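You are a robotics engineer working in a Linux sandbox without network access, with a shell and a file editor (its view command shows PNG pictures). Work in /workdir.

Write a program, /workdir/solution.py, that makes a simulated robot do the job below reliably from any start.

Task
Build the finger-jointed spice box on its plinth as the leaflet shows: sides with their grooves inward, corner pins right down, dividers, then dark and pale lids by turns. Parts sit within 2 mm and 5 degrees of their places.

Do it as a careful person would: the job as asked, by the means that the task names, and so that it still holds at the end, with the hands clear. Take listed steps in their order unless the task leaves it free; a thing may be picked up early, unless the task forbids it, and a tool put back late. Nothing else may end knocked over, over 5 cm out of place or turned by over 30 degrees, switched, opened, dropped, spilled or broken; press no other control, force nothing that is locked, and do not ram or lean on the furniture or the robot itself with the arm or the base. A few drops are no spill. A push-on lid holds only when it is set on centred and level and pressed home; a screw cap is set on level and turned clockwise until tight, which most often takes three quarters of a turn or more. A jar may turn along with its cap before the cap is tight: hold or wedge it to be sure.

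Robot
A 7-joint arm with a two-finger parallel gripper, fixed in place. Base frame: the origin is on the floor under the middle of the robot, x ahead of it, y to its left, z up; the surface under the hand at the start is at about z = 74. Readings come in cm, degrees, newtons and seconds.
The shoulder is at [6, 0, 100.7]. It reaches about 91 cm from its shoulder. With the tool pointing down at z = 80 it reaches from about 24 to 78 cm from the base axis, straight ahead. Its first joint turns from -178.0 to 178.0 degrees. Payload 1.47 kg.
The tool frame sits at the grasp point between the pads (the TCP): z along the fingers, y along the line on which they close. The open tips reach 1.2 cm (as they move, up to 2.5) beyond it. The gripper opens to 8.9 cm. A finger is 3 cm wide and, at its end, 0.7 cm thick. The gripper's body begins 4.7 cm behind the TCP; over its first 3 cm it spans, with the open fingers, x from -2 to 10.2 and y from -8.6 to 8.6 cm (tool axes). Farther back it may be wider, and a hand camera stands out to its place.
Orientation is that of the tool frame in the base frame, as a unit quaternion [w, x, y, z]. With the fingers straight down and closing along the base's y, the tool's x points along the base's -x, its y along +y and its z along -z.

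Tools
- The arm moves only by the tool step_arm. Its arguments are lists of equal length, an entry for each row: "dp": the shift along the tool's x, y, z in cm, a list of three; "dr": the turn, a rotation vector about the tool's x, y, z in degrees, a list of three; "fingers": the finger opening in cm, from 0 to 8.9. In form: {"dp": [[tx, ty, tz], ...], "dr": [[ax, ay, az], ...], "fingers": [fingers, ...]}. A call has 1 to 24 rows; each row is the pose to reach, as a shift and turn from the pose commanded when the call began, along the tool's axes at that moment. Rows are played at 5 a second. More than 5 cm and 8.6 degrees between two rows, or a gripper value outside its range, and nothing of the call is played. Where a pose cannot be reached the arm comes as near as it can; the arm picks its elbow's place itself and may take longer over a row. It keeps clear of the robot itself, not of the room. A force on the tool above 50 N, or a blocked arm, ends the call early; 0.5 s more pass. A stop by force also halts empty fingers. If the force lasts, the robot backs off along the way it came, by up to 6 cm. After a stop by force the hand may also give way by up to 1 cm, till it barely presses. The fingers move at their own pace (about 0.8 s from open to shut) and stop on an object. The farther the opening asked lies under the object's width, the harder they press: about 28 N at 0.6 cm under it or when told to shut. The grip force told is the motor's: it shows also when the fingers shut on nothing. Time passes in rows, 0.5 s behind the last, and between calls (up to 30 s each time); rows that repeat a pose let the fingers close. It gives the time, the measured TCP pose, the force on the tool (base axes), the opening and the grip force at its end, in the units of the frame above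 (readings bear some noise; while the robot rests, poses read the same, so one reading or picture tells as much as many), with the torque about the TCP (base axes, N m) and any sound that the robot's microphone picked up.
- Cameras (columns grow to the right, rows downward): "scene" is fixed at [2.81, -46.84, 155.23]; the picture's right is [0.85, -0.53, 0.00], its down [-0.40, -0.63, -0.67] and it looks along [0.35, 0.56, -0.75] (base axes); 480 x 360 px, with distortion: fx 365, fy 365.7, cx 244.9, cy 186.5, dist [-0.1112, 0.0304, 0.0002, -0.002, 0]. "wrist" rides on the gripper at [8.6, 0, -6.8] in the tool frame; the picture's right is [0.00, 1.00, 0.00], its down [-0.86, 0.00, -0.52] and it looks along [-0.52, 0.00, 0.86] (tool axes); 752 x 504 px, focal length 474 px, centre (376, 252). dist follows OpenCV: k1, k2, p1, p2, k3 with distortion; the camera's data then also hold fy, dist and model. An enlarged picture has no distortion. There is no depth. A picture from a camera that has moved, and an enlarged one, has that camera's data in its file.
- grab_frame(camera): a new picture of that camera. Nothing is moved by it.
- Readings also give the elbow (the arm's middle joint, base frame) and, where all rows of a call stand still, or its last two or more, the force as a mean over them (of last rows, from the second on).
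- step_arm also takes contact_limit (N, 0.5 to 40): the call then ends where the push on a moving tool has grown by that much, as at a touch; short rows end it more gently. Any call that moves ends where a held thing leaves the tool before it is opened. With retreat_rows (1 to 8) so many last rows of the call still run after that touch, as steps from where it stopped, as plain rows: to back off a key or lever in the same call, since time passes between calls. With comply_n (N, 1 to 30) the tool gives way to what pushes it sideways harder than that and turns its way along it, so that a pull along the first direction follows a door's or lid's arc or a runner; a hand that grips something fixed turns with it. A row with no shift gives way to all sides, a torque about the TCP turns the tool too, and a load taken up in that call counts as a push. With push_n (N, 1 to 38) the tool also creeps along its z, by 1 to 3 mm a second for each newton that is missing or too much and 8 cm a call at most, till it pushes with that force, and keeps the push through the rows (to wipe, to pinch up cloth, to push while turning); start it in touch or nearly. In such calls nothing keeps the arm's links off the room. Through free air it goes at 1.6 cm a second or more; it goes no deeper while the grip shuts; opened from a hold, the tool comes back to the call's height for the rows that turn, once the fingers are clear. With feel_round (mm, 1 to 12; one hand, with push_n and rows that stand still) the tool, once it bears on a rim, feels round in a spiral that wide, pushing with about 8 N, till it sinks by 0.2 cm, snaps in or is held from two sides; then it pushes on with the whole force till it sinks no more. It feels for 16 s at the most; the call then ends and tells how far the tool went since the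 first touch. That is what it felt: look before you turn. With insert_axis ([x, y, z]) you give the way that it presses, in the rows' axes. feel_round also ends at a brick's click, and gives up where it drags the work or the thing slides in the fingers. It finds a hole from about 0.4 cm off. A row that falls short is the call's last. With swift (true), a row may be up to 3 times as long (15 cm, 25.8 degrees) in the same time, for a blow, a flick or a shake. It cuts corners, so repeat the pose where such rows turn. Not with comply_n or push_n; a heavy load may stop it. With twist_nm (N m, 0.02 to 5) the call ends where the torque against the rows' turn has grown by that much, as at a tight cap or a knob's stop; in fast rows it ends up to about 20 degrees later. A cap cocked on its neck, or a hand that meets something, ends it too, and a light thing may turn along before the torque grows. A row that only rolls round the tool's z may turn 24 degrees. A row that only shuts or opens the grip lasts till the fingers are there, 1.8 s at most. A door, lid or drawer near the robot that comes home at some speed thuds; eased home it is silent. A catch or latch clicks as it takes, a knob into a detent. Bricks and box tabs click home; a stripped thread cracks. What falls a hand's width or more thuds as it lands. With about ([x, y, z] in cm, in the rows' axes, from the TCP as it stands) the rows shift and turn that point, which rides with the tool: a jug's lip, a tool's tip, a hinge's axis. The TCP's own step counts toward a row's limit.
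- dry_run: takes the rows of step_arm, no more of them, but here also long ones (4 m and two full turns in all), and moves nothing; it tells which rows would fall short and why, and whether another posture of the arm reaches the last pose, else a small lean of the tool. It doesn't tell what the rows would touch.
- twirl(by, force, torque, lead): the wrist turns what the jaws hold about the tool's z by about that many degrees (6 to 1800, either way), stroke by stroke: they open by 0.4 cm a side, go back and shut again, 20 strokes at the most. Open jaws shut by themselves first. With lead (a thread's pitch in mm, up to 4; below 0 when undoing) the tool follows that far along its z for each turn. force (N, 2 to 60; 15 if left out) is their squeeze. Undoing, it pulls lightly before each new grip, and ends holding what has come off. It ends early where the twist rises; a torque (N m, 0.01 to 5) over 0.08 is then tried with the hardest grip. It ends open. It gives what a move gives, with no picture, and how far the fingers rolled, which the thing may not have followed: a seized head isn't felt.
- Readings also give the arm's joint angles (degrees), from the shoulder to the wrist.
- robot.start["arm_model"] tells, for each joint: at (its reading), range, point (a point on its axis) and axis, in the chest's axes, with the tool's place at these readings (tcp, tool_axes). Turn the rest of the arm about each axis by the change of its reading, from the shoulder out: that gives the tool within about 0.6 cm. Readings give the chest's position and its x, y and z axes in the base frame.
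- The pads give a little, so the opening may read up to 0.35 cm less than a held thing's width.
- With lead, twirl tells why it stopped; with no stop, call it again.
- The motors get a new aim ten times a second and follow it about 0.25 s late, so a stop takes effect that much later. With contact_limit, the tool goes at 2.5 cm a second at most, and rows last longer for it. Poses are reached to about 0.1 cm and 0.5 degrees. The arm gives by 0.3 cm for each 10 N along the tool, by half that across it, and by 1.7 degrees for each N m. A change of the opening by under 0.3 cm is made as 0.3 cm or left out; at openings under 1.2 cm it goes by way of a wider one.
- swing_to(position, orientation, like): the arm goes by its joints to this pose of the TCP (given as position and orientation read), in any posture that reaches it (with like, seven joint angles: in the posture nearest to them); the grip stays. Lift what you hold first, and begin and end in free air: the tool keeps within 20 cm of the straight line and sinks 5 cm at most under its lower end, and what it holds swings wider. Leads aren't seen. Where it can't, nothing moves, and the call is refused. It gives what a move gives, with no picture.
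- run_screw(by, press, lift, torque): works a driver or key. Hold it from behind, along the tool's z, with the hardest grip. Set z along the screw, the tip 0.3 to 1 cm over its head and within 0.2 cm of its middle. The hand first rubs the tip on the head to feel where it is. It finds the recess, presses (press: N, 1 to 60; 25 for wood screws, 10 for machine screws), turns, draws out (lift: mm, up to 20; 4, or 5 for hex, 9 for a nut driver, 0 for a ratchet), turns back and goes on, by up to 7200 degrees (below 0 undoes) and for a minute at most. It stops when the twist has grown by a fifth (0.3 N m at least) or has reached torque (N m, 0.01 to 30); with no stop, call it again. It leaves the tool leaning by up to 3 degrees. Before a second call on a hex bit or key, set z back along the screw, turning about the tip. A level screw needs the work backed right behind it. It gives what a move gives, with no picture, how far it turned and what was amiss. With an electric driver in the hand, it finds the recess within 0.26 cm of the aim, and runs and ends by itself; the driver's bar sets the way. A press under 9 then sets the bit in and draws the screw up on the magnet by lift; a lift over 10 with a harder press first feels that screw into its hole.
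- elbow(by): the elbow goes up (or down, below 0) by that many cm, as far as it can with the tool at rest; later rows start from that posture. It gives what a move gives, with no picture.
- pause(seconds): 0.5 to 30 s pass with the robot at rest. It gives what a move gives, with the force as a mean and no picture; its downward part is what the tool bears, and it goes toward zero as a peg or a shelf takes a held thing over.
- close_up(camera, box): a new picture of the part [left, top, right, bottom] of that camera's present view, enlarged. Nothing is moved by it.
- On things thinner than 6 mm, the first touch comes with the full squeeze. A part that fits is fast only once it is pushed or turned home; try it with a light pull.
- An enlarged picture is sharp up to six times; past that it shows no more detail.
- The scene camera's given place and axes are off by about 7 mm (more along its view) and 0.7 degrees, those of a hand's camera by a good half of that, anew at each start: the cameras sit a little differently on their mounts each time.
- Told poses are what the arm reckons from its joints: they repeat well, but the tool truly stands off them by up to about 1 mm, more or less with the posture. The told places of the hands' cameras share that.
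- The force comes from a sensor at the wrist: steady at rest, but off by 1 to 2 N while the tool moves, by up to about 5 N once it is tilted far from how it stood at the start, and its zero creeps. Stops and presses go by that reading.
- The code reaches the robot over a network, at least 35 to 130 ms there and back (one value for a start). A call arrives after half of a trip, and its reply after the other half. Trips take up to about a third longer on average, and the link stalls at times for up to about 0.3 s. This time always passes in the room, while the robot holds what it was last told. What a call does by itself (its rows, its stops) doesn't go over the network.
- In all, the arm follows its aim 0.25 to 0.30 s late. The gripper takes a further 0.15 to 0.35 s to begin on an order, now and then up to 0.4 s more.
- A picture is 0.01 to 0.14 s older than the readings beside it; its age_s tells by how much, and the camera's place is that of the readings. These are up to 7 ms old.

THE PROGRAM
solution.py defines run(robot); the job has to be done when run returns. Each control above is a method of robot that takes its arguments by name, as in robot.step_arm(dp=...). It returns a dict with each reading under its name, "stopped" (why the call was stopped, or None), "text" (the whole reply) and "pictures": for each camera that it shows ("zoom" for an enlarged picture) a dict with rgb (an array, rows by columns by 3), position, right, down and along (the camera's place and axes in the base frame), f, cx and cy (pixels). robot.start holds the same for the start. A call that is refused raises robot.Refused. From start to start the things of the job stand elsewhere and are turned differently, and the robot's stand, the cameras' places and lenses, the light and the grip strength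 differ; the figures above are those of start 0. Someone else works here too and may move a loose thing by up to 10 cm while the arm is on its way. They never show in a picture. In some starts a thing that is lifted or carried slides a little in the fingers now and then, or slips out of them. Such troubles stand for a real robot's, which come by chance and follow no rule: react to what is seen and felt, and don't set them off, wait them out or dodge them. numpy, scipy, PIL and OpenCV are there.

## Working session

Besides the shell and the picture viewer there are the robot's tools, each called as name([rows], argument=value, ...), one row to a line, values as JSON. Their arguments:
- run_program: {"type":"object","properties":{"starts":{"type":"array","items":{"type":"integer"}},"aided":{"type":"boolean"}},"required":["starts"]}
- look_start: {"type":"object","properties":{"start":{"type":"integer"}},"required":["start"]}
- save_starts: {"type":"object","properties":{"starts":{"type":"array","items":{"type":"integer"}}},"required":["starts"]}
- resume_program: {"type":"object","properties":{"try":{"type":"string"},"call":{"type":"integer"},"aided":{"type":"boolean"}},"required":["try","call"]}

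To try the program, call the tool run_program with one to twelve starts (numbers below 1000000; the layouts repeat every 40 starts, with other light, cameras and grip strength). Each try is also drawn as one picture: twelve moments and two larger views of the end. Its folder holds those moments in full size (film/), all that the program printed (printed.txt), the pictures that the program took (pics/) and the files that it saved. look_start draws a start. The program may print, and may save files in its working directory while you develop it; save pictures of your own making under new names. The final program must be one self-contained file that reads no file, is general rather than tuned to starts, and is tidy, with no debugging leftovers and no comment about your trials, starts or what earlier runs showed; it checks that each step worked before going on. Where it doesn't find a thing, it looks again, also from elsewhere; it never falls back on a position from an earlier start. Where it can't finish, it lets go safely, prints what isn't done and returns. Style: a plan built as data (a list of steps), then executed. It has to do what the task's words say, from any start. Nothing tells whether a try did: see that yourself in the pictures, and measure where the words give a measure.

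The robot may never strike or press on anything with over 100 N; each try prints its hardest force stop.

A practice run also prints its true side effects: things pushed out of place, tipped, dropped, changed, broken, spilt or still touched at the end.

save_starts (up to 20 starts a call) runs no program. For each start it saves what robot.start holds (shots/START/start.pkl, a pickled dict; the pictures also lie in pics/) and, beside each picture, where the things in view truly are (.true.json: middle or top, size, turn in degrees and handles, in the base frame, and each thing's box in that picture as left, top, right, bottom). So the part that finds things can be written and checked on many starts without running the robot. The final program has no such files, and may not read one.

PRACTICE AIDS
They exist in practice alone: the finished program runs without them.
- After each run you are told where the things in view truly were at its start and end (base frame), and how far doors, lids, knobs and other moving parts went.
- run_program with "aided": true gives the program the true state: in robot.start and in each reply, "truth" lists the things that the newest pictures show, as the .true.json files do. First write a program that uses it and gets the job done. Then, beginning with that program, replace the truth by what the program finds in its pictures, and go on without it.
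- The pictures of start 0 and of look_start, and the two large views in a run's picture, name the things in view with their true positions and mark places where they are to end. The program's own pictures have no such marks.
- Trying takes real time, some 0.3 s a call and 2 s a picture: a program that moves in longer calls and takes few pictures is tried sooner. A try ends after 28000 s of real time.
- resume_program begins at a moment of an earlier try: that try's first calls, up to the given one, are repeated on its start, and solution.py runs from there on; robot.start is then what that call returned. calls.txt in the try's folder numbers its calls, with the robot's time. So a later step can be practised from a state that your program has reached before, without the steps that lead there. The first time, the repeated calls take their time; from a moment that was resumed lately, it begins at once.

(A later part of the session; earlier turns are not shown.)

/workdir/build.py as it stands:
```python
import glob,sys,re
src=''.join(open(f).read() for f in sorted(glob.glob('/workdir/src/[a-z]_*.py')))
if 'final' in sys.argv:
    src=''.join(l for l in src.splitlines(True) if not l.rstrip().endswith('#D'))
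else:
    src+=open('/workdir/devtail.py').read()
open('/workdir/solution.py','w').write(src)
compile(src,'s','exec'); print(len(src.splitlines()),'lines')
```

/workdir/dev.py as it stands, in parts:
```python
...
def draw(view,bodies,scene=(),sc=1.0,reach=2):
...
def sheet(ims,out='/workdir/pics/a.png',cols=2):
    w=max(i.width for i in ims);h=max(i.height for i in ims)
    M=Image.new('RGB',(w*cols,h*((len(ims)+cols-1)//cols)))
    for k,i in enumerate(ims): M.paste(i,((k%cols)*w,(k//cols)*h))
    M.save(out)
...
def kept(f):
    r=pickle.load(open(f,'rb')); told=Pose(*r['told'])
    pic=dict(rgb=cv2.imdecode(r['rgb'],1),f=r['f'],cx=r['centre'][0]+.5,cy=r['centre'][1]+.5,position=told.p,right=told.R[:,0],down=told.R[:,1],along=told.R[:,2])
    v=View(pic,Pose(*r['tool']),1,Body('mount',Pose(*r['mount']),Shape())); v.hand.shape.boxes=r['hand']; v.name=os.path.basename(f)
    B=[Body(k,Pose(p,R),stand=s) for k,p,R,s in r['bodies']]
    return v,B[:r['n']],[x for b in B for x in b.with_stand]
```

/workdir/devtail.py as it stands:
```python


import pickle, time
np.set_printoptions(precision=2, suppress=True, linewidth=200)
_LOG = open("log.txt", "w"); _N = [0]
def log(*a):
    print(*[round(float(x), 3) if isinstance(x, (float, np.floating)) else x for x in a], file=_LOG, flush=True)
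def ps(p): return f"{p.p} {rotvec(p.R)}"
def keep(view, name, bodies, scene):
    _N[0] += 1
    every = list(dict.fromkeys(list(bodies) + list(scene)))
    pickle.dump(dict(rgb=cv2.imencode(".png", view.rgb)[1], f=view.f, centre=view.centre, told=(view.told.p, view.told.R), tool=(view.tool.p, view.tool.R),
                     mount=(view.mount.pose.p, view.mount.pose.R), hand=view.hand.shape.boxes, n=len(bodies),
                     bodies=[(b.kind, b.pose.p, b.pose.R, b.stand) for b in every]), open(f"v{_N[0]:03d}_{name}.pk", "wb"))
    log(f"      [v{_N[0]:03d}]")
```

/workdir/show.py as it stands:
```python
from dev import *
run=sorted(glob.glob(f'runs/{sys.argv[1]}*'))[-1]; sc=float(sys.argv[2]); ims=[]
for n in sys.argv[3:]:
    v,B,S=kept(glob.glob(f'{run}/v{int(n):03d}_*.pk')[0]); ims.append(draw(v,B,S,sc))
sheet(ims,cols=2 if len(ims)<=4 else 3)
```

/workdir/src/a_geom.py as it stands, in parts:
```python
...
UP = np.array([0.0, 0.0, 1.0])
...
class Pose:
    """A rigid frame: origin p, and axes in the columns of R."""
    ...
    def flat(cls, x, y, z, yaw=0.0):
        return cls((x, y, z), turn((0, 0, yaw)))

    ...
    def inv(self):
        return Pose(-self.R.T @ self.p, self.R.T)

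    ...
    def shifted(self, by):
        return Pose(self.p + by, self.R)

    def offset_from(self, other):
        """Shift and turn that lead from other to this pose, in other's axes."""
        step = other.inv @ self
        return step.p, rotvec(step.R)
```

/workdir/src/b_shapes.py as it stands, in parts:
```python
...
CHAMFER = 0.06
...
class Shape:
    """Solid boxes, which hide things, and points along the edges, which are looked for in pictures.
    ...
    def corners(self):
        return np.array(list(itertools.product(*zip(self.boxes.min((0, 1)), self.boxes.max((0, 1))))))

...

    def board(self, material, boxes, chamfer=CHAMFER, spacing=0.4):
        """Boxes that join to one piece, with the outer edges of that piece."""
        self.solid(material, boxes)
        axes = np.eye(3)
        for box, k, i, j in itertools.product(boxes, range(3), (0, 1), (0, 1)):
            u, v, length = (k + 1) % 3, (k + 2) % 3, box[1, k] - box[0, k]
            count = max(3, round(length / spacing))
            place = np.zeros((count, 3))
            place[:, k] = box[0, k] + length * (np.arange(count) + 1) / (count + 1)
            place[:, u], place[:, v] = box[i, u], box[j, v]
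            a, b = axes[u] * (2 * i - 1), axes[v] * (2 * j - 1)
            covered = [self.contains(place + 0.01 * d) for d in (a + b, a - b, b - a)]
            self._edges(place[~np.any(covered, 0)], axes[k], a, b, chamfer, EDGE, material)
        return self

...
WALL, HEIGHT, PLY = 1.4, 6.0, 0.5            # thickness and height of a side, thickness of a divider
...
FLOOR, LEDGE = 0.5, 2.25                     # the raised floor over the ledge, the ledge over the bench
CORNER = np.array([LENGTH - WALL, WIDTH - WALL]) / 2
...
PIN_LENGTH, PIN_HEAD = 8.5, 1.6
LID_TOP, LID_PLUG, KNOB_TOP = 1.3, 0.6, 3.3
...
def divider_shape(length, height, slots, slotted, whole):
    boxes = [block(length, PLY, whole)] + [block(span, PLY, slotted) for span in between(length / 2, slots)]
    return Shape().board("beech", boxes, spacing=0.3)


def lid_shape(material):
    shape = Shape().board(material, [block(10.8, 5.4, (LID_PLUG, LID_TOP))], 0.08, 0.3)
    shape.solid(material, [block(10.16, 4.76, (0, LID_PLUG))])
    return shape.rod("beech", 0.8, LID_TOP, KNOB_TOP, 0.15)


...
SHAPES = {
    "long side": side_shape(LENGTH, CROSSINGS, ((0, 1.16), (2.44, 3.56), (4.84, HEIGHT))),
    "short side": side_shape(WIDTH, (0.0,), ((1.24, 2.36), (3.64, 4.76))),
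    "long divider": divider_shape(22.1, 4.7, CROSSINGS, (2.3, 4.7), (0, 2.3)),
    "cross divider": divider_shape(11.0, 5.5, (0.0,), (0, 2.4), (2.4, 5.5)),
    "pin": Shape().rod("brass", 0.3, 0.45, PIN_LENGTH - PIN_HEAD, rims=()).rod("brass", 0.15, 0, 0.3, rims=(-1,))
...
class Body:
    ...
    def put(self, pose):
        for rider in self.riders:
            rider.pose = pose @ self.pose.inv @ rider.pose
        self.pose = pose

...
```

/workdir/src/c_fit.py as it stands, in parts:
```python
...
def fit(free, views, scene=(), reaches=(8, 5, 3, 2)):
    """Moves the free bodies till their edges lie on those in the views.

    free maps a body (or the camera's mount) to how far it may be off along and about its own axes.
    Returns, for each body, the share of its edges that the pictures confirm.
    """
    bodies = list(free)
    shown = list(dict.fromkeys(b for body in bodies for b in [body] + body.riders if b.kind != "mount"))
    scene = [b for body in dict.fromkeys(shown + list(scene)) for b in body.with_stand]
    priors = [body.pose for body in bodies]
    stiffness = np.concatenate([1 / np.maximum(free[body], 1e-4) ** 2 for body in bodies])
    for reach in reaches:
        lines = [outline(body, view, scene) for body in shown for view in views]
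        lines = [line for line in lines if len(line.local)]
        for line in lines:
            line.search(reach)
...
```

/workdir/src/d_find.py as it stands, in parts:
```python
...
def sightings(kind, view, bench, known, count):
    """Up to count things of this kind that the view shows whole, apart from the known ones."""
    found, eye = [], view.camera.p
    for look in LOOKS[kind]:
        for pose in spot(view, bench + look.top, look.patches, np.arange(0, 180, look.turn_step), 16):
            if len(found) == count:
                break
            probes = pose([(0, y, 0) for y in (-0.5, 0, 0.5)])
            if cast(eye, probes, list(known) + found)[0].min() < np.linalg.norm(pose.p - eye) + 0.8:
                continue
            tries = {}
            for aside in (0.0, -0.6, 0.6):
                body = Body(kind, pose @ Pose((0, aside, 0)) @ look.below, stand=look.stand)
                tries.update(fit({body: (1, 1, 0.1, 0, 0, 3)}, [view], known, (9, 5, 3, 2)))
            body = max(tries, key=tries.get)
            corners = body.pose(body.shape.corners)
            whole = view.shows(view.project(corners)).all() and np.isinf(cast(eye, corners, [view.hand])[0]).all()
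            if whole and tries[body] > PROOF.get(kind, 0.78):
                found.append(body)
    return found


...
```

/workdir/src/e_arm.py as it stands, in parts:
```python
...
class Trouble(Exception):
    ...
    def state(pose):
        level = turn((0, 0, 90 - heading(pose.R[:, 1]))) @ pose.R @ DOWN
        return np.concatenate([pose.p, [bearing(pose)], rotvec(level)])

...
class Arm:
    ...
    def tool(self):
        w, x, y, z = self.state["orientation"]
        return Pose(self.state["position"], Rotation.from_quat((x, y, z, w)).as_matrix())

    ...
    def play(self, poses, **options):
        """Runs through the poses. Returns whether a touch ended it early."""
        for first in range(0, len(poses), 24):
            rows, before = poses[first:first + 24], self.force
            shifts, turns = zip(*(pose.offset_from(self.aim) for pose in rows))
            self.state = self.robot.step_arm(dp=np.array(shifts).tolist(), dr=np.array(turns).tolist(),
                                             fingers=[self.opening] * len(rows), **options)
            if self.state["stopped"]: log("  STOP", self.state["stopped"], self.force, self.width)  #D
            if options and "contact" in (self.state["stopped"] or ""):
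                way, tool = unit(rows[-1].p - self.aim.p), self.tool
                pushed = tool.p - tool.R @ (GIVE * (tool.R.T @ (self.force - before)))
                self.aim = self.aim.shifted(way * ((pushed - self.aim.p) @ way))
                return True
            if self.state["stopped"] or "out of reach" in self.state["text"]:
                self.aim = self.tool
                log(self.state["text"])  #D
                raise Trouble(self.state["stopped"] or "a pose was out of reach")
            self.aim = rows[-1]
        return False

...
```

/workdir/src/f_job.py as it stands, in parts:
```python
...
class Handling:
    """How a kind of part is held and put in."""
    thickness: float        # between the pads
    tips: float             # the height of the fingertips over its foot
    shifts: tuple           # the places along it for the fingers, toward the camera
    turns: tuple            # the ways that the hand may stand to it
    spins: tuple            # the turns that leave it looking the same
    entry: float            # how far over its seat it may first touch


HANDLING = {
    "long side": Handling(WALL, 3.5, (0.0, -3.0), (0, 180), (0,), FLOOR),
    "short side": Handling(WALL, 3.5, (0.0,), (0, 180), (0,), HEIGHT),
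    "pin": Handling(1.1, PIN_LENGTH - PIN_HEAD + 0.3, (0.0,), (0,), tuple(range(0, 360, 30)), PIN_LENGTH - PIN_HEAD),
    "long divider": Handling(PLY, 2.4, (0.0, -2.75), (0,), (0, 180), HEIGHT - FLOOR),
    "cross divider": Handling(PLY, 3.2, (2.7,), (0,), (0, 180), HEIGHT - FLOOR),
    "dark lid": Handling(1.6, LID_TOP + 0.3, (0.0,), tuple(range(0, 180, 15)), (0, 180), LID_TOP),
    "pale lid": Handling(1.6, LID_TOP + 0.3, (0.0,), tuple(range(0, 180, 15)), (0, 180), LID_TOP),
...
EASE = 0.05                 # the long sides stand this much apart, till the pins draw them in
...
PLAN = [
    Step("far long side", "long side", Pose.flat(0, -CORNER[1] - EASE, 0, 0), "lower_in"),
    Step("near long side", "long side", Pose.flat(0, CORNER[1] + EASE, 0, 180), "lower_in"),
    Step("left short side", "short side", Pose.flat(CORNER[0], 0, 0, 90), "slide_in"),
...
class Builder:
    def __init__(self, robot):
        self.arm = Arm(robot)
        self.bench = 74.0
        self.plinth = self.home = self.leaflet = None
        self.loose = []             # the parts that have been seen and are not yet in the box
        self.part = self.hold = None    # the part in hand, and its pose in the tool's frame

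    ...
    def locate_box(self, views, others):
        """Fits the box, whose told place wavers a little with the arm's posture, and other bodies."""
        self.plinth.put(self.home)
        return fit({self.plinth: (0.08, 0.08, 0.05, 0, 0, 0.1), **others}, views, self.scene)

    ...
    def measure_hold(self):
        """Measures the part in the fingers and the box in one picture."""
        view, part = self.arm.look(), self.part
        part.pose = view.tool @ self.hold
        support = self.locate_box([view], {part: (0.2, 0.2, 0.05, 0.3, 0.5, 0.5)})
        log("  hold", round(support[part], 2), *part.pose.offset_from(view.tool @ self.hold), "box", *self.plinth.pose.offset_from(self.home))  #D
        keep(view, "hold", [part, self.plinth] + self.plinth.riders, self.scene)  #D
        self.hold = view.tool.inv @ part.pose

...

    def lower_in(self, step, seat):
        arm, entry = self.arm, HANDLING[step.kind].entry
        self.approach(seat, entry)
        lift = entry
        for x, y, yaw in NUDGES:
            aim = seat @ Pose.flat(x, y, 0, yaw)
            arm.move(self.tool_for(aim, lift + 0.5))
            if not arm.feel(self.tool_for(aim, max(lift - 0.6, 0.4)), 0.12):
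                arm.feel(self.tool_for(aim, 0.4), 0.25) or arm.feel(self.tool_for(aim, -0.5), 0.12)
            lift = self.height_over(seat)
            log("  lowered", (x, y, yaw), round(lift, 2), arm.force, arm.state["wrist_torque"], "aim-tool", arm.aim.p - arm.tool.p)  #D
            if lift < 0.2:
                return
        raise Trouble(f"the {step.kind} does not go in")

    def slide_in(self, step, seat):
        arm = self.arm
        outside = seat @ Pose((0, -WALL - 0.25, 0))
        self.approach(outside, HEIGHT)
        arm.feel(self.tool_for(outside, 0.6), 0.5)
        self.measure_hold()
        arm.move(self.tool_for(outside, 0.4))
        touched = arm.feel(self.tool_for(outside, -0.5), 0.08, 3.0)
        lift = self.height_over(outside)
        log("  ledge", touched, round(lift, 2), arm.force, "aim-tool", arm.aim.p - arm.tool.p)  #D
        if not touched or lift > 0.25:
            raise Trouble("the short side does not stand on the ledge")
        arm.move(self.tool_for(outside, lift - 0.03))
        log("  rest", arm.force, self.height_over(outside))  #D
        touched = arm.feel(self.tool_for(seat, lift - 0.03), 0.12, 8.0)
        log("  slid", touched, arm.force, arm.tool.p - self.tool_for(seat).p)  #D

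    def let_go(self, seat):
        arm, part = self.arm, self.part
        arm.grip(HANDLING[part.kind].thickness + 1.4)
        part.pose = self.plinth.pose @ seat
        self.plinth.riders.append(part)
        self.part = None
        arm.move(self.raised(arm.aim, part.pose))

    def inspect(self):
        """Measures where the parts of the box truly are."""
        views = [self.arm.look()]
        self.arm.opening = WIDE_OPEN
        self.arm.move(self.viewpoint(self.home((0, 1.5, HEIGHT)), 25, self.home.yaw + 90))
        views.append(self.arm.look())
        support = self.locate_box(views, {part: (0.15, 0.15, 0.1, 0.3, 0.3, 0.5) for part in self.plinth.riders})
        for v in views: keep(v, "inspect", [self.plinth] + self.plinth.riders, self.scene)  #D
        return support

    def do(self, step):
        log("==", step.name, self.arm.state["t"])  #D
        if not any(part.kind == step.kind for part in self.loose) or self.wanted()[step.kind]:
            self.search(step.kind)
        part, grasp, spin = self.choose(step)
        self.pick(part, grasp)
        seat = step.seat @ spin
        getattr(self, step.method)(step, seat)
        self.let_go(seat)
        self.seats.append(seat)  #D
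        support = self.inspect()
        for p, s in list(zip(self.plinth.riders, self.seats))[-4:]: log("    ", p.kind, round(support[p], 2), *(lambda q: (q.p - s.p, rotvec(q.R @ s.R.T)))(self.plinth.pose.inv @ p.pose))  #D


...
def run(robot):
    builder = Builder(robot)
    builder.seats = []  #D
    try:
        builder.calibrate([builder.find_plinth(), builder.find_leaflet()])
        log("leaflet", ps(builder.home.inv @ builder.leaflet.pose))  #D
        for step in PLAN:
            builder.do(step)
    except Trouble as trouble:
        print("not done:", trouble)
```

View /workdir/pics/a.png

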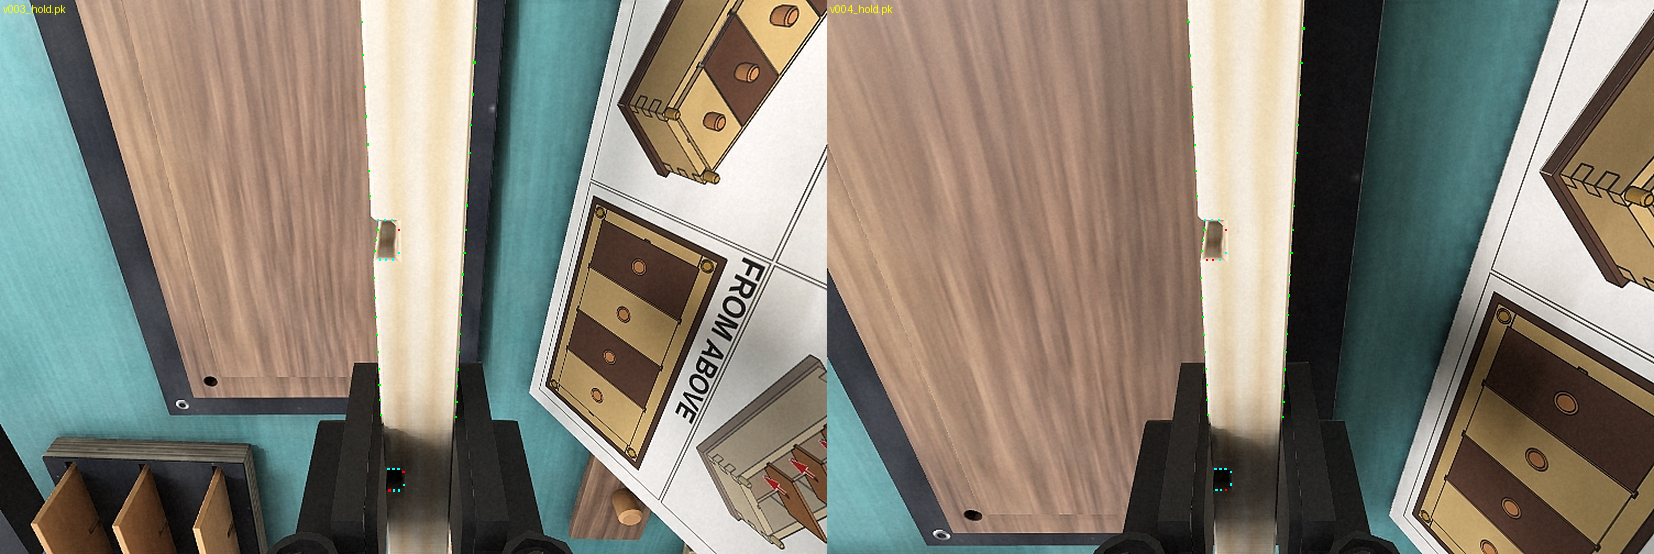

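```bash
cd /workdir && python3 - <<'E'
s=open('src/e_arm.py').read()
s=s.replace('''if options and "contact" in (self.state["stopped"] or ""):''','''if "as much as was asked" in (self.state["stopped"] or ""):''')
s=s.replace('''log("  STOP", self.state["stopped"], self.force''','''log("  STOP", self.state["stopped"][:40], self.force''')
open('src/e_arm.py','w').write(s)
s=open('src/f_job.py').read()
a=s.index('        part.pose = view.tool @ self.hold\n'); b=s.index('        log("  hold"')
s=s[:a]+'''        part.pose, tries = view.tool @ self.hold, {}
        for sag in (0.0, 0.4, 0.8, 1.2):
            guess = Body(part.kind, part.pose.shifted(-sag * UP))
            tries.update(fit({guess: (0.5, 0.5, 0.5, 3, 3, 1)}, [view], self.scene, (14, 8, 5, 3, 2)))
        best = max(tries, key=tries.get)
        shift, tilt = best.pose.offset_from(part.pose)
        log("  free", [round(t, 2) for t in tries.values()], shift, tilt)  #D
        if abs(shift[2]) > 0.15 or np.linalg.norm(tilt[:2]) > 1.5:
            part.pose = best.pose
        support = self.locate_box([view], {part: (0.2, 0.2, 0.03, 0.3, 0.3, 0.5)})
'''+s[b:]
s=s.replace('[round(t, 2) for t','[round(float(t), 2) for t')
open('src/f_job.py','w').write(s)
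s=open('src/d_find.py').read()
s=s.replace('''            probes = pose([(0, y, 0) for y in (-0.5, 0, 0.5)])''','''            probes = pose([(x, y, 0) for x in (-0.7, 0, 0.7) for y in (-0.8, -0.4, 0, 0.4, 0.8)])''')
open('src/d_find.py','w').write(s)
s=open('src/b_shapes.py').read()
s=s.replace('chamfer=CHAMFER, spacing=0.4','chamfer=CHAMFER, spacing=0.25').replace(', spacing=0.3)',')').replace(', 0.08, 0.3)',', 0.08)')
open('src/b_shapes.py','w').write(s)
E
python3 build.py
```

```text
1060 lines
```

run_program(starts=[0])

```text
start 0: the program ran to its end; ended at 140 s after 88 calls; force stops 0; side effects: spice end0 is still touched; picture: runs/010_start0/film.png
truly, at the start (base frame, cm): long finger-jointed side middle [38.8, 53.4, 77.4], turned 95.0 degrees; short finger-jointed side middle [27.4, 52.3, 77.4], turned 95.0 degrees; long finger-jointed side middle [44.4, 53.9, 77.4], turned 95.0 degrees; short finger-jointed side middle [33.1, 52.8, 77.4], turned 95.0 degrees; long divider middle [49.9, 54.4, 76.7], turned -85.0 degrees; cross divider middle [24.6, -4.6, 77.1], turned -93.0 degrees; cross divider middle [29.4, -4.9, 77.1], turned -93.0 degrees; cross divider middle [34.2, -5.1, 77.1], turned -93.0 degrees; brass corner pin middle [27.9, -15.4, 78.8], turned -89.0 degrees; brass corner pin middle [32.7, -15.3, 78.8], turned -89.0 degrees; brass corner pin middle [27.9, -20.2, 78.8], turned -89.0 degrees; brass corner pin middle [32.7, -20.1, 78.8], turned -89.0 degrees; walnut bay lid middle [62.2, -2.6, 75.6], turned -92.0 degrees; pine bay lid middle [48.6, -5.8, 75.6], turned -65.0 degrees; walnut bay lid middle [49.3, -21.8, 75.6], turned -91.0 degrees; pine bay lid middle [72.3, -14.5, 75.6], turned -82.0 degrees
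truly, at the end (base frame, cm): long finger-jointed side middle [47.8, 20.3, 79.3], turned 90.0 degrees; short finger-jointed side middle [41.8, 33.6, 79.3], turned -179.0 degrees; long finger-jointed side middle [35.2, 20.5, 79.3], turned -89.0 degrees; short finger-jointed side middle [33.1, 52.8, 77.4], turned 95.0 degrees; long divider middle [49.9, 54.4, 76.7], turned -85.0 degrees; cross divider middle [24.6, -4.6, 77.1], turned -93.0 degrees; cross divider middle [29.4, -4.9, 77.1], turned -93.0 degrees; cross divider middle [34.2, -5.1, 77.1], turned -93.0 degrees; brass corner pin middle [27.9, -15.4, 78.8], turned -89.0 degrees; brass corner pin middle [32.7, -15.3, 78.8], turned -89.0 degrees; brass corner pin middle [27.9, -20.2, 78.8], turned -89.0 degrees; brass corner pin middle [32.7, -20.1, 78.8], turned -89.0 degrees; walnut bay lid middle [62.2, -2.6, 75.6], turned -92.0 degrees; pine bay lid middle [48.6, -5.8, 75.6], turned -65.0 degrees; walnut bay lid middle [49.3, -21.8, 75.6], turned -91.0 degrees; pine bay lid middle [72.3, -14.5, 75.6], turned -82.0 degrees
not done: the short side does not stand on the ledge
```

```bash
cd /workdir && cut -c1-220 runs/010_start0/log.txt | grep -v '^found' | paste -sd'\n' | sed ':a;N;$!ba;s/\n      \[v/ [v/g'
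```

```text
  swing [34.1, -34.4, 0.7, 135.0, 0.7, 48.6, -0.5] None [-0.03 -0.02  0.01]
  swing [28.3, -20.4, 1.7, 123.3, -18.6, 51.1, 38.2] None [-0.01  0.03 -0.04]
calibrated [41.77 20.33 76.15] [-0.   -0.   89.99] [-0.09 -0.46  0.12] [ 0.19 -0.06  0.24] dict_values([np.float64(0.9933466400532269)])
leaflet [  9.08 -13.51  -2.15] [ 0.    0.   -5.77]
== far long side 28.3
  swing [88.3, 22.6, -25.9, 72.9, -18.9, 73.7, 68.6] None [0.01 0.02 0.06]
choice 0.5 [38.73 53.46 74.21] [0.   0.   6.05] [180.  -0.   0.] bearings 217 244
  swing [58.9, 33.1, -0.5, 78.2, 0.2, 68.8, -36.7] None [ 0.    0.01 -0.02]
  sight 1.0 [-0.04  0.02  0.  ] [ 0.02  0.05 -0.01] [v001]
  sight 0.99 [ 0.01 -0.    0.03] [ 0.07 -0.17 -0.01] [v002]
  gripped 1.39 28.1 [0.6 0.  0.9]
  free [0.96, 0.97, 0.92, 0.92] [-0.    0.02  0.04] [-0.28  0.08 -0.05]
  hold 0.97 [0.01 0.04 0.02] [-0.04 -0.09 -0.04] box [ 0.02  0.   -0.  ] [-0.   -0.    0.03] [v003]
  free [0.96, 0.96, 0.95, 0.95] [-0.   -0.03  0.02] [-0.3   0.12 -0.01]
  hold 0.95 [ 0.01 -0.    0.01] [-0.03 -0.   -0.01] box [ 0.02  0.01 -0.01] [-0.   -0.    0.01] [v004]
  STOP stopped in row 6: the force on the tool  [-0.2  0.1  0.4] 1.39
  lowered (0, 0, 0) 0.04 [-0.2  0.1  0.4] [0.18, 0.03, 0.02] aim-tool [-0.05 -0.01 -0.05] [v005] [v006]
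     long side 0.98 [ 0.07 -0.05  0.01] [ 0.04 -0.04 -0.21]
== near long side 75.7
choice 0.9 [44.41 53.97 74.23] [0.   0.   6.05] [180.  -0.   0.] bearings 221 56
  swing [53.7, 42.1, 1.5, 63.5, -1.1, 74.4, -39.9] None [-0.08  0.02  0.05]
  sight 1.0 [-0.02  0.02  0.  ] [ 0.04  0.06 -0.01] [v007]
  sight 0.98 [ 0.02 -0.01  0.02] [ 0.05 -0.18 -0.04] [v008]
  gripped 1.39 28.4 [ 0.6 -0.4  0.4]
  free [0.89, 0.85, 0.9, 0.88] [ 0.43  0.54 -0.23] [ 5.28 -1.29  0.19]
  hold 0.88 [ 0.37  0.55 -0.24] [ 5.36 -1.25  0.18] box [-0.02 -0.03  0.02] [-0.   -0.   -0.02] [v009]
  free [0.91, 0.85, 0.87, 0.88] [-0.05  0.1   0.34] [ 0.23  1.32 -0.32]
  hold 0.91 [-0.05  0.1   0.34] [ 0.23  1.33 -0.32] box [ 0.   -0.05  0.01] [-0.   -0.   -0.02] [v010]
  STOP stopped in row 6: the force on the tool  [-0.3 -0.4  1.8] 1.39
  lowered (0, 0, 0) 0.11 [-0.3 -0.4  1.8] [-0.08, 0.1, -0.01] aim-tool [-0.04 -0.02 -0.07] [v011] [v012]
     long side 0.96 [ 0.07 -0.09  0.03] [-0.05  0.06 -0.21]
     long side 0.47 [-0.05  0.06 -0.07] [ 0.38  0.05 -1.07]
== left short side 113.1
choice 3.1 [27.38 52.44 74.28] [0.   0.   6.05] [180.  -0.   0.] bearings 207 318
  swing [67.0, 20.4, 0.8, 97.5, -0.2, 62.1, -27.4] None [0.04 0.   0.03]
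  sight 1.0 [-0.01  0.03 -0.  ] [ 0.06 -0.08 -0.04] [v013]
  sight 0.99 [-0.    0.02  0.01] [0.04 0.06 0.02] [v014]
  gripped 1.39 28.1 [ 0.1 -0.1  0.4]
  free [0.97, 0.97, 0.7, 0.67] [-0.03  0.05 -0.05] [0.29 0.32 0.11]
  hold 0.96 [-0.02  0.03 -0.02] [0.07 0.31 0.18] box [-0.04  0.03 -0.03] [ 0.   -0.    0.05] [v015]
  free [0.99, 0.99, 0.72, 0.57] [-0.01  0.01 -0.03] [ 0.1  -0.01 -0.02]
  hold 0.97 [-0.01  0.   -0.01] [ 0.04  0.05 -0.  ] box [-0.    0.03 -0.04] [-0.    0.   -0.03] [v016]
  STOP stopped in row 8: the force on the tool  [ 0.2  0.  -0.4] 1.39
  free [0.57, 0.56, 0.52, 0.36] [0.11 0.04 0.43] [ 0.33  0.52 -0.33]
  hold 0.58 [0.11 0.04 0.43] [ 0.35  0.52 -0.37] box [-0.02 -0.01 -0.05] [ 0.    0.   -0.01] [v017]
  STOP stopped in row 3: the force on the tool  [-0.5  2.2  0.2] 1.39
  ledge True 0.56 [-0.5  2.2  0.2] aim-tool [ 0.04 -0.15  0.06]
```

```bash
cd /workdir && cat > lg.sh <<'E'
#!/bin/bash
d=$(ls -d runs/$1* | tail -1); cut -c1-230 $d/log.txt | grep -v '^found\|^  swing\|STOP stopped in row [0-9]*: the force on' | sed ':a;N;$!ba;s/\n      \[v/ [v/g' | sed 's/  */ /g; s/\[ /[/g; s/ \]/]/g'
E
chmod +x lg.sh; python3 show.py 010 1.1 9 6 12 16
```

```text
(no output)
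```

View /workdir/pics/a.png

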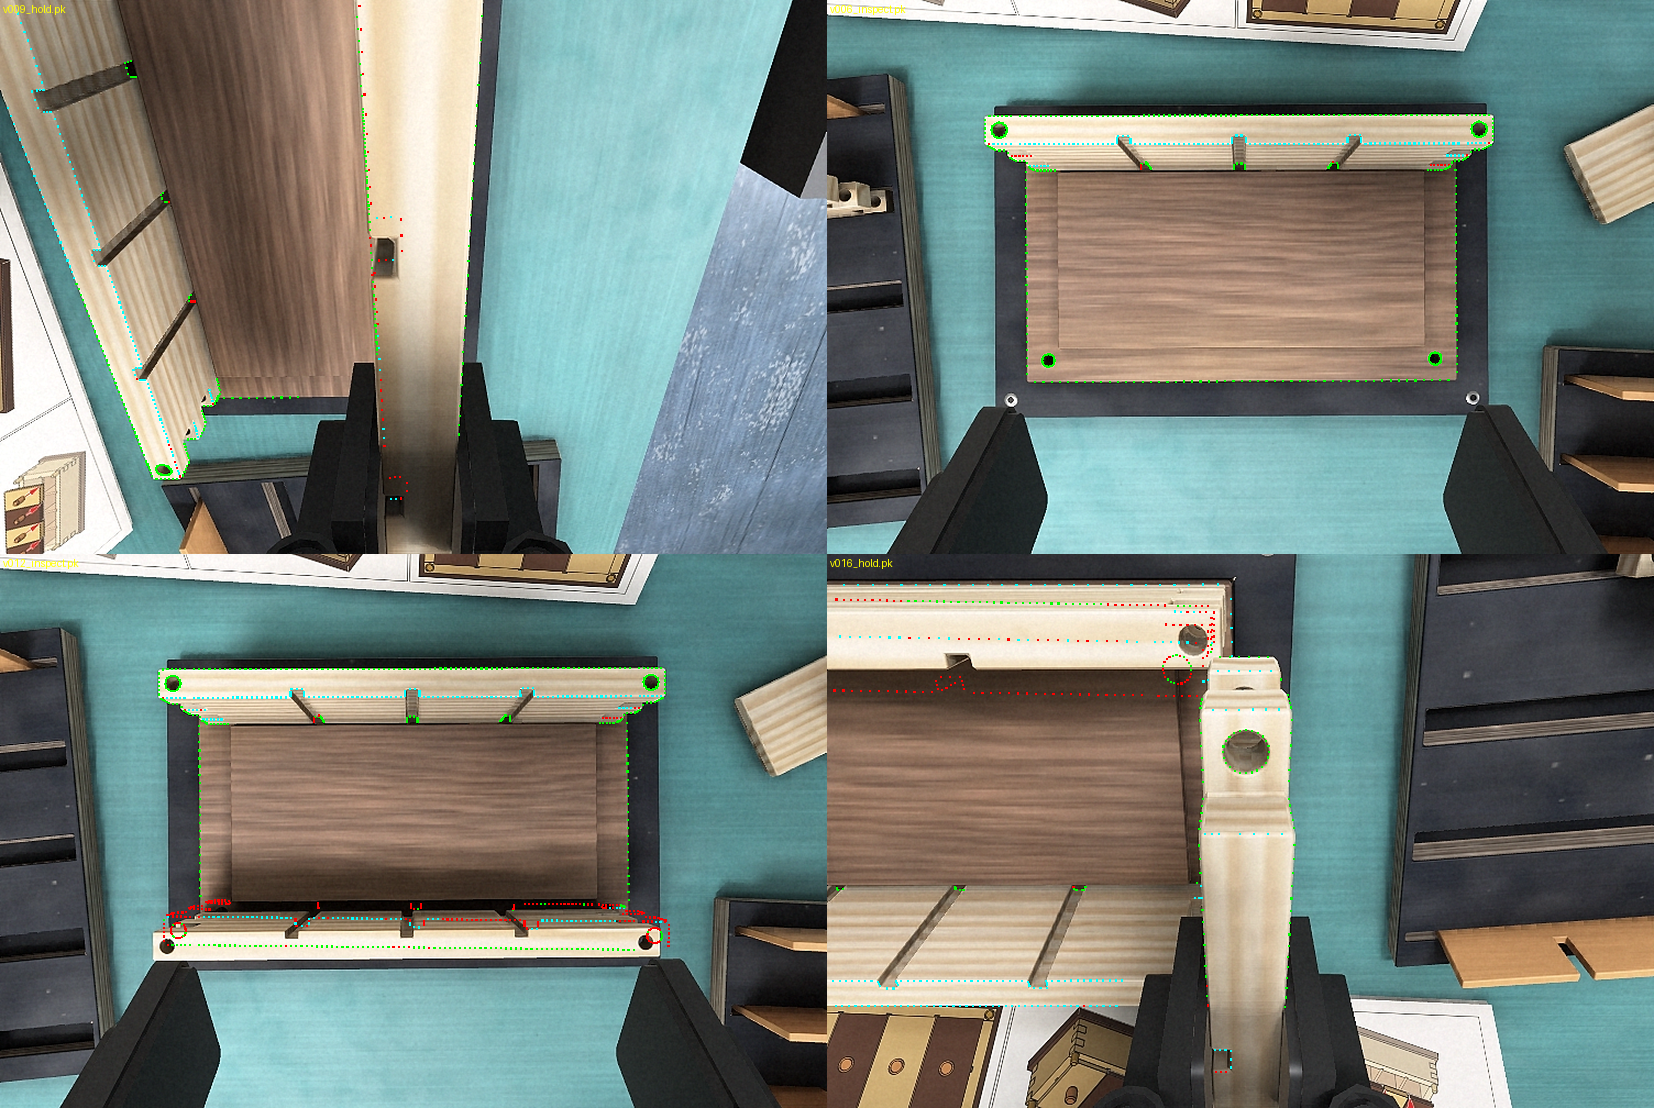

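```bash
cd /workdir && python3 - <<'E'
s=open('src/c_fit.py').read()
s=s.replace('''if b.kind != "mount"))''','''if len(b.shape.boxes)))''')
s+='''

def refit(part, frame, freedom, starts, views, scene):
    """Fits a part that moves with frame, from several shifts of it. Returns the best pose and its support."""
    results = []
    for shift in starts:
        copy = Body(part.kind, part.pose, stand=part.stand)
        carrier = Body("frame", frame, Shape(), riders=[copy])
        carrier.put(frame.shifted(shift))
        support = fit({carrier: freedom}, views, [b for b in scene if b is not part], (14, 8, 5, 3, 2))
        results.append((copy.pose, support[copy]))
    return max(results, key=lambda result: result[1])
'''
open('src/c_fit.py','w').write(s)

s=open('src/f_job.py').read()
a=s.index('        part.pose, tries = view.tool'); b=s.index('        log("  hold"')
s=s[:a]+'''        part.pose, swivel = view.tool @ self.hold, 0.1 if HANDLING[part.kind].flat else 3.0
        slid, proof = refit(part, view.tool, (0.2, 0.05, 0.5, 0.05, 2, swivel), np.outer((0, 0.4, 0.8, 1.2), -UP), [view], self.scene)
        shift, tilt = (view.tool.inv @ slid @ self.hold.inv).offset_from(Pose())
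        log("  free", proof, shift, tilt)  #D
        if np.linalg.norm(shift) > 0.15 or abs(tilt[1]) > 1.2:
            part.pose = slid
        fingers = Body("frame", view.tool, Shape(), riders=[part])
        support = self.locate_box([view], {fingers: (0.05, 0.05, 0.03, 0.05, 0.2, swivel)})
'''+s[b:]
s=s.replace('''    entry: float            # how far over its seat it may first touch
''','''    entry: float            # how far over its seat it may first touch
    guide: str = None       # the kind of part that it is lined up with
    flat: bool = True       # whether the pads bear on flat faces
''')
s=s.replace('(0,), HEIGHT),\n    "pin"','(0,), HEIGHT, "long side"),\n    "pin"')
s=s.replace('30)), PIN_LENGTH - PIN_HEAD)','30)), PIN_LENGTH - PIN_HEAD, "long side", False)')
s=s.replace('-2.75), (0,), (0, 180), HEIGHT - FLOOR)','-2.75), (0,), (0, 180), HEIGHT - FLOOR, "short side")')
s=s.replace('(2.7,), (0,), (0, 180), HEIGHT - FLOOR)','(2.7,), (0,), (0, 180), HEIGHT - FLOOR, "long side")')
s=s.replace('(0, 180), LID_TOP)','(0, 180), LID_TOP, "long side", False)')
s=s.replace('-CORNER[1] - EASE, 0, 0), "lower_in"','-CORNER[1], 0, 0), "stand_up"').replace('CORNER[1] + EASE, 0, 180), "lower_in"','CORNER[1], 0, 180), "stand_up"')
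s=s.replace('''    def lower_in(self, step, seat):
        arm, entry = self.arm, HANDLING[step.kind].entry
''','''    def lined_up(self, kind, seat):
        """The seat, shifted and turned as far as the parts that guide its two ends stand off theirs."""
        guides = [part for part in self.plinth.riders if part.kind == HANDLING[kind].guide]
        if not guides:
            return seat
        half, offsets = SHAPES[kind].corners[-1, 0], []
        for end in seat([(half, 0, 0), (-half, 0, 0)]) * (1, 1, 0) + HEIGHT * UP:
            guide = min(guides, key=lambda part: np.linalg.norm(self.seats[part].p - end))
            offsets.append(seat.R.T @ ((self.plinth.pose.inv @ guide.pose @ self.seats[guide].inv)(end) - end))
        x, y, _ = np.mean(offsets, 0)
        log("  lined up", *offsets)  #D
        return seat @ Pose.flat(x, y, 0, math.degrees((offsets[0][1] - offsets[1][1]) / (2 * half)))

    def stand_up(self, step, seat):
        self.lower_in(step, seat @ Pose((0, -EASE, 0)))

    def lower_in(self, step, seat):
        arm, entry = self.arm, HANDLING[step.kind].entry
        seat = self.lined_up(step.kind, seat)
''')
s=s.replace('''        arm = self.arm
        outside =''','''        arm = self.arm
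        seat = seat @ Pose((seat.inv(self.lined_up(step.kind, seat).p)[0], 0, 0))
        outside =''')
s=s.replace('''        self.plinth.riders.append(part)
''','''        self.plinth.riders.append(part)
        self.seats[part] = seat
''')
s=s.replace('''        self.seats.append(seat)  #D
''','').replace('''    builder.seats = []  #D
''','').replace('list(zip(self.plinth.riders, self.seats))[-4:]','list(self.seats.items())[-4:]')
s=s.replace('''        self.part = self.hold = None ''','''        self.seats = {}             # for each part in the box, where it belongs
        self.part = self.hold = None ''')
s=s.replace('''        support = self.locate_box(views, {part: (0.15''','''        newest = self.plinth.riders[-1]
        newest.pose = refit(newest, newest.pose, (0.5, 0.5, 0.3, 1, 1, 2), [np.zeros(3)], views, self.scene)[0]
        support = self.locate_box(views, {part: (0.15''')
open('src/f_job.py','w').write(s)
E
python3 build.py
```

```text
1092 lines
```

run_program(starts=[0])

```text
start 0: the program ran to its end; ended at 128 s after 80 calls; force stops 0; side effects: none; picture: runs/011_start0/film.png
truly, at the start (base frame, cm): long finger-jointed side middle [38.8, 53.4, 77.4], turned 95.0 degrees; short finger-jointed side middle [27.4, 52.3, 77.4], turned 95.0 degrees; long finger-jointed side middle [44.4, 53.9, 77.4], turned 95.0 degrees; short finger-jointed side middle [33.1, 52.8, 77.4], turned 95.0 degrees; long divider middle [49.9, 54.4, 76.7], turned -85.0 degrees; cross divider middle [24.6, -4.6, 77.1], turned -93.0 degrees; cross divider middle [29.4, -4.9, 77.1], turned -93.0 degrees; cross divider middle [34.2, -5.1, 77.1], turned -93.0 degrees; brass corner pin middle [27.9, -15.4, 78.8], turned -89.0 degrees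; brass corner pin middle [32.7, -15.3, 78.8], turned -89.0 degrees; brass corner pin middle [27.9, -20.2, 78.8], turned -89.0 degrees; brass corner pin middle [32.7, -20.1, 78.8], turned -89.0 degrees; walnut bay lid middle [62.2, -2.6, 75.6], turned -92.0 degrees; pine bay lid middle [48.6, -5.8, 75.6], turned -65.0 degrees; walnut bay lid middle [49.3, -21.8, 75.6], turned -91.0 degrees; pine bay lid middle [72.3, -14.5, 75.6], turned -82.0 degrees
truly, at the end (base frame, cm): long finger-jointed side middle [47.7, 20.3, 79.3], turned 90.0 degrees; short finger-jointed side middle [27.4, 52.1, 77.4], turned 95.0 degrees; long finger-jointed side middle [35.8, 20.6, 79.3], turned -90.0 degrees; short finger-jointed side middle [33.1, 52.8, 77.4], turned 95.0 degrees; long divider middle [49.9, 54.4, 76.7], turned -85.0 degrees; cross divider middle [24.6, -4.6, 77.1], turned -93.0 degrees; cross divider middle [29.4, -4.9, 77.1], turned -93.0 degrees; cross divider middle [34.2, -5.1, 77.1], turned -93.0 degrees; brass corner pin middle [27.9, -15.4, 78.8], turned -89.0 degrees; brass corner pin middle [32.7, -15.3, 78.8], turned -89.0 degrees; brass corner pin middle [27.9, -20.2, 78.8], turned -89.0 degrees; brass corner pin middle [32.7, -20.1, 78.8], turned -89.0 degrees; walnut bay lid middle [62.2, -2.6, 75.6], turned -92.0 degrees; pine bay lid middle [48.6, -5.8, 75.6], turned -65.0 degrees; walnut bay lid middle [49.3, -21.8, 75.6], turned -91.0 degrees; pine bay lid middle [72.3, -14.5, 75.6], turned -82.0 degrees
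not done: stopped in row 5: the held thing left the tool; the commanded pose is now the measured one
```

```bash
cd /workdir && ./lg.sh 011
```

```text
calibrated [41.77 20.33 76.17] [-0. -0. 90.04] [-0.09 -0.45 0.1] [0.21 -0.07 0.19] dict_values([np.float64(0.9975732572953953)])
leaflet [8.92 -13.41 -2.17] [0. 0. -5.81]
== far long side 28.3
choice 0.5 [38.73 53.44 74.26] [0. 0. 6.05] [180. -0. 0.] bearings 217 244
 sight 1.0 [-0.01 0. 0.] [0.04 0. -0.01] [v001]
 sight 0.98 [0.01 0.01 0.02] [0.09 -0.15 -0.02] [v002]
 gripped 1.39 28.1 [0.2 0. 0.4]
 free 0.967 [0.02 -0.03 -0.03] [0. -0.03 0.05]
 hold 0.97 [0.02 0.03 0.02] [0. -0.05 -0.05] box [0.04 0.02 -0.01] [-0. -0. 0.01] [v003]
 free 0.958 [0.01 -0. -0.01] [0. -0.08 0.03]
 hold 0.95 [0.01 0. 0.01] [0. 0.01 -0.03] box [0.02 0.03 -0.] [0. -0. 0.01] [v004]
 lowered (0, 0, 0) 0.06 [0.2 -0.1 0.] [0.09, 0.02, -0.02] aim-tool [0.01 -0.02 -0.02] [v005] [v006]
 long side 0.98 [0.09 -0.02 0.04] [-0.14 -0.16 -0.13]
== near long side 74.3
choice 0.9 [44.41 53.96 74.26] [0. 0. 6.05] [180. -0. 0.] bearings 221 56
 sight 1.0 [-0. 0.02 -0.01] [0.03 -0.04 -0.] [v007]
 sight 0.99 [0.01 -0.01 0.03] [0.07 -0.13 -0.05] [v008]
 gripped 1.39 27.7 [0.2 -0.2 0.2]
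 free 0.829 [0.15 -0. 0.25] [0. 0.81 -0.03]
 hold 0.84 [0.25 -0. -0.25] [-0. -0.82 0.05] box [-0.02 -0. -0.02] [0. 0. 0.03] [v009]
 free 0.849 [0.1 -0.03 -0.3] [0. -0.81 0.08]
 hold 0.85 [0.02 0.03 0.3] [0. 0.83 -0.12] box [-0.03 -0. -0.02] [0. 0. -0.01] [v010]
 lowered (0, 0, 0) 0.08 [-0.4 -0.6 0.9] [-0.14, -0.02, -0.05] aim-tool [-0.03 -0.02 -0.05] [v011] [v012]
 long side 0.97 [0.07 -0.04 0.02] [-0.1 -0.08 -0.14]
 long side 0.98 [0.35 0.05 -0.] [-0.31 -0.12 -0.01]
== left short side 112.1
choice 3.1 [27.38 52.41 74.31] [0. 0. 6.05] [180. -0. 0.] bearings 207 318
 sight 1.0 [-0. 0.02 -0.] [0.03 -0.03 0.] [v013]
 sight 0.99 [-0. -0.01 0.] [0.03 0.05 0.] [v014]
 gripped 1.39 28.1 [0.2 -0.3 0.2]
 STOP stopped in row 5: the held thing left th [0. -0.8 -0.3] 0.0
t: 127.9
position: [27.41, 52.38, 90.35]
orientation: [0.0, 0.674, 0.738, -0.001]
contact_force: [0.0, -0.8, -0.3]
wrist_torque: [0.12, 0.0, 0.01]
width: 0.0
grip_force: 23.3
joint angles: [65.8, 21.7, 2.2, 99.3, -0.9, 59.3, -26.8]
elbow: [12.19, 14.4, 126.01]
joints allow a turn about the tool's z of: [210.0, -180.0]
chest position: [0.01, 0.01, 100.7]
chest axes: [[1.0, 0.0, 0.0], [0.0, 1.0, 0.0], [0.0, 0.0, 1.0]]
stopped in row 5: the held thing left the tool; the commanded pose is now the measured one
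```

```bash
cd /workdir && python3 - <<'E'
from dev import *
ims=[]
for n in (3,9,10):
    v,B,S=kept(glob.glob(f'runs/011_start0/v{n:03d}_*.pk')[0]); ims.append(draw(v,B[:1],S,2.2).crop((600,0,1100,1108)))
sheet(ims,cols=3)
E
```

```text
(no output)
```

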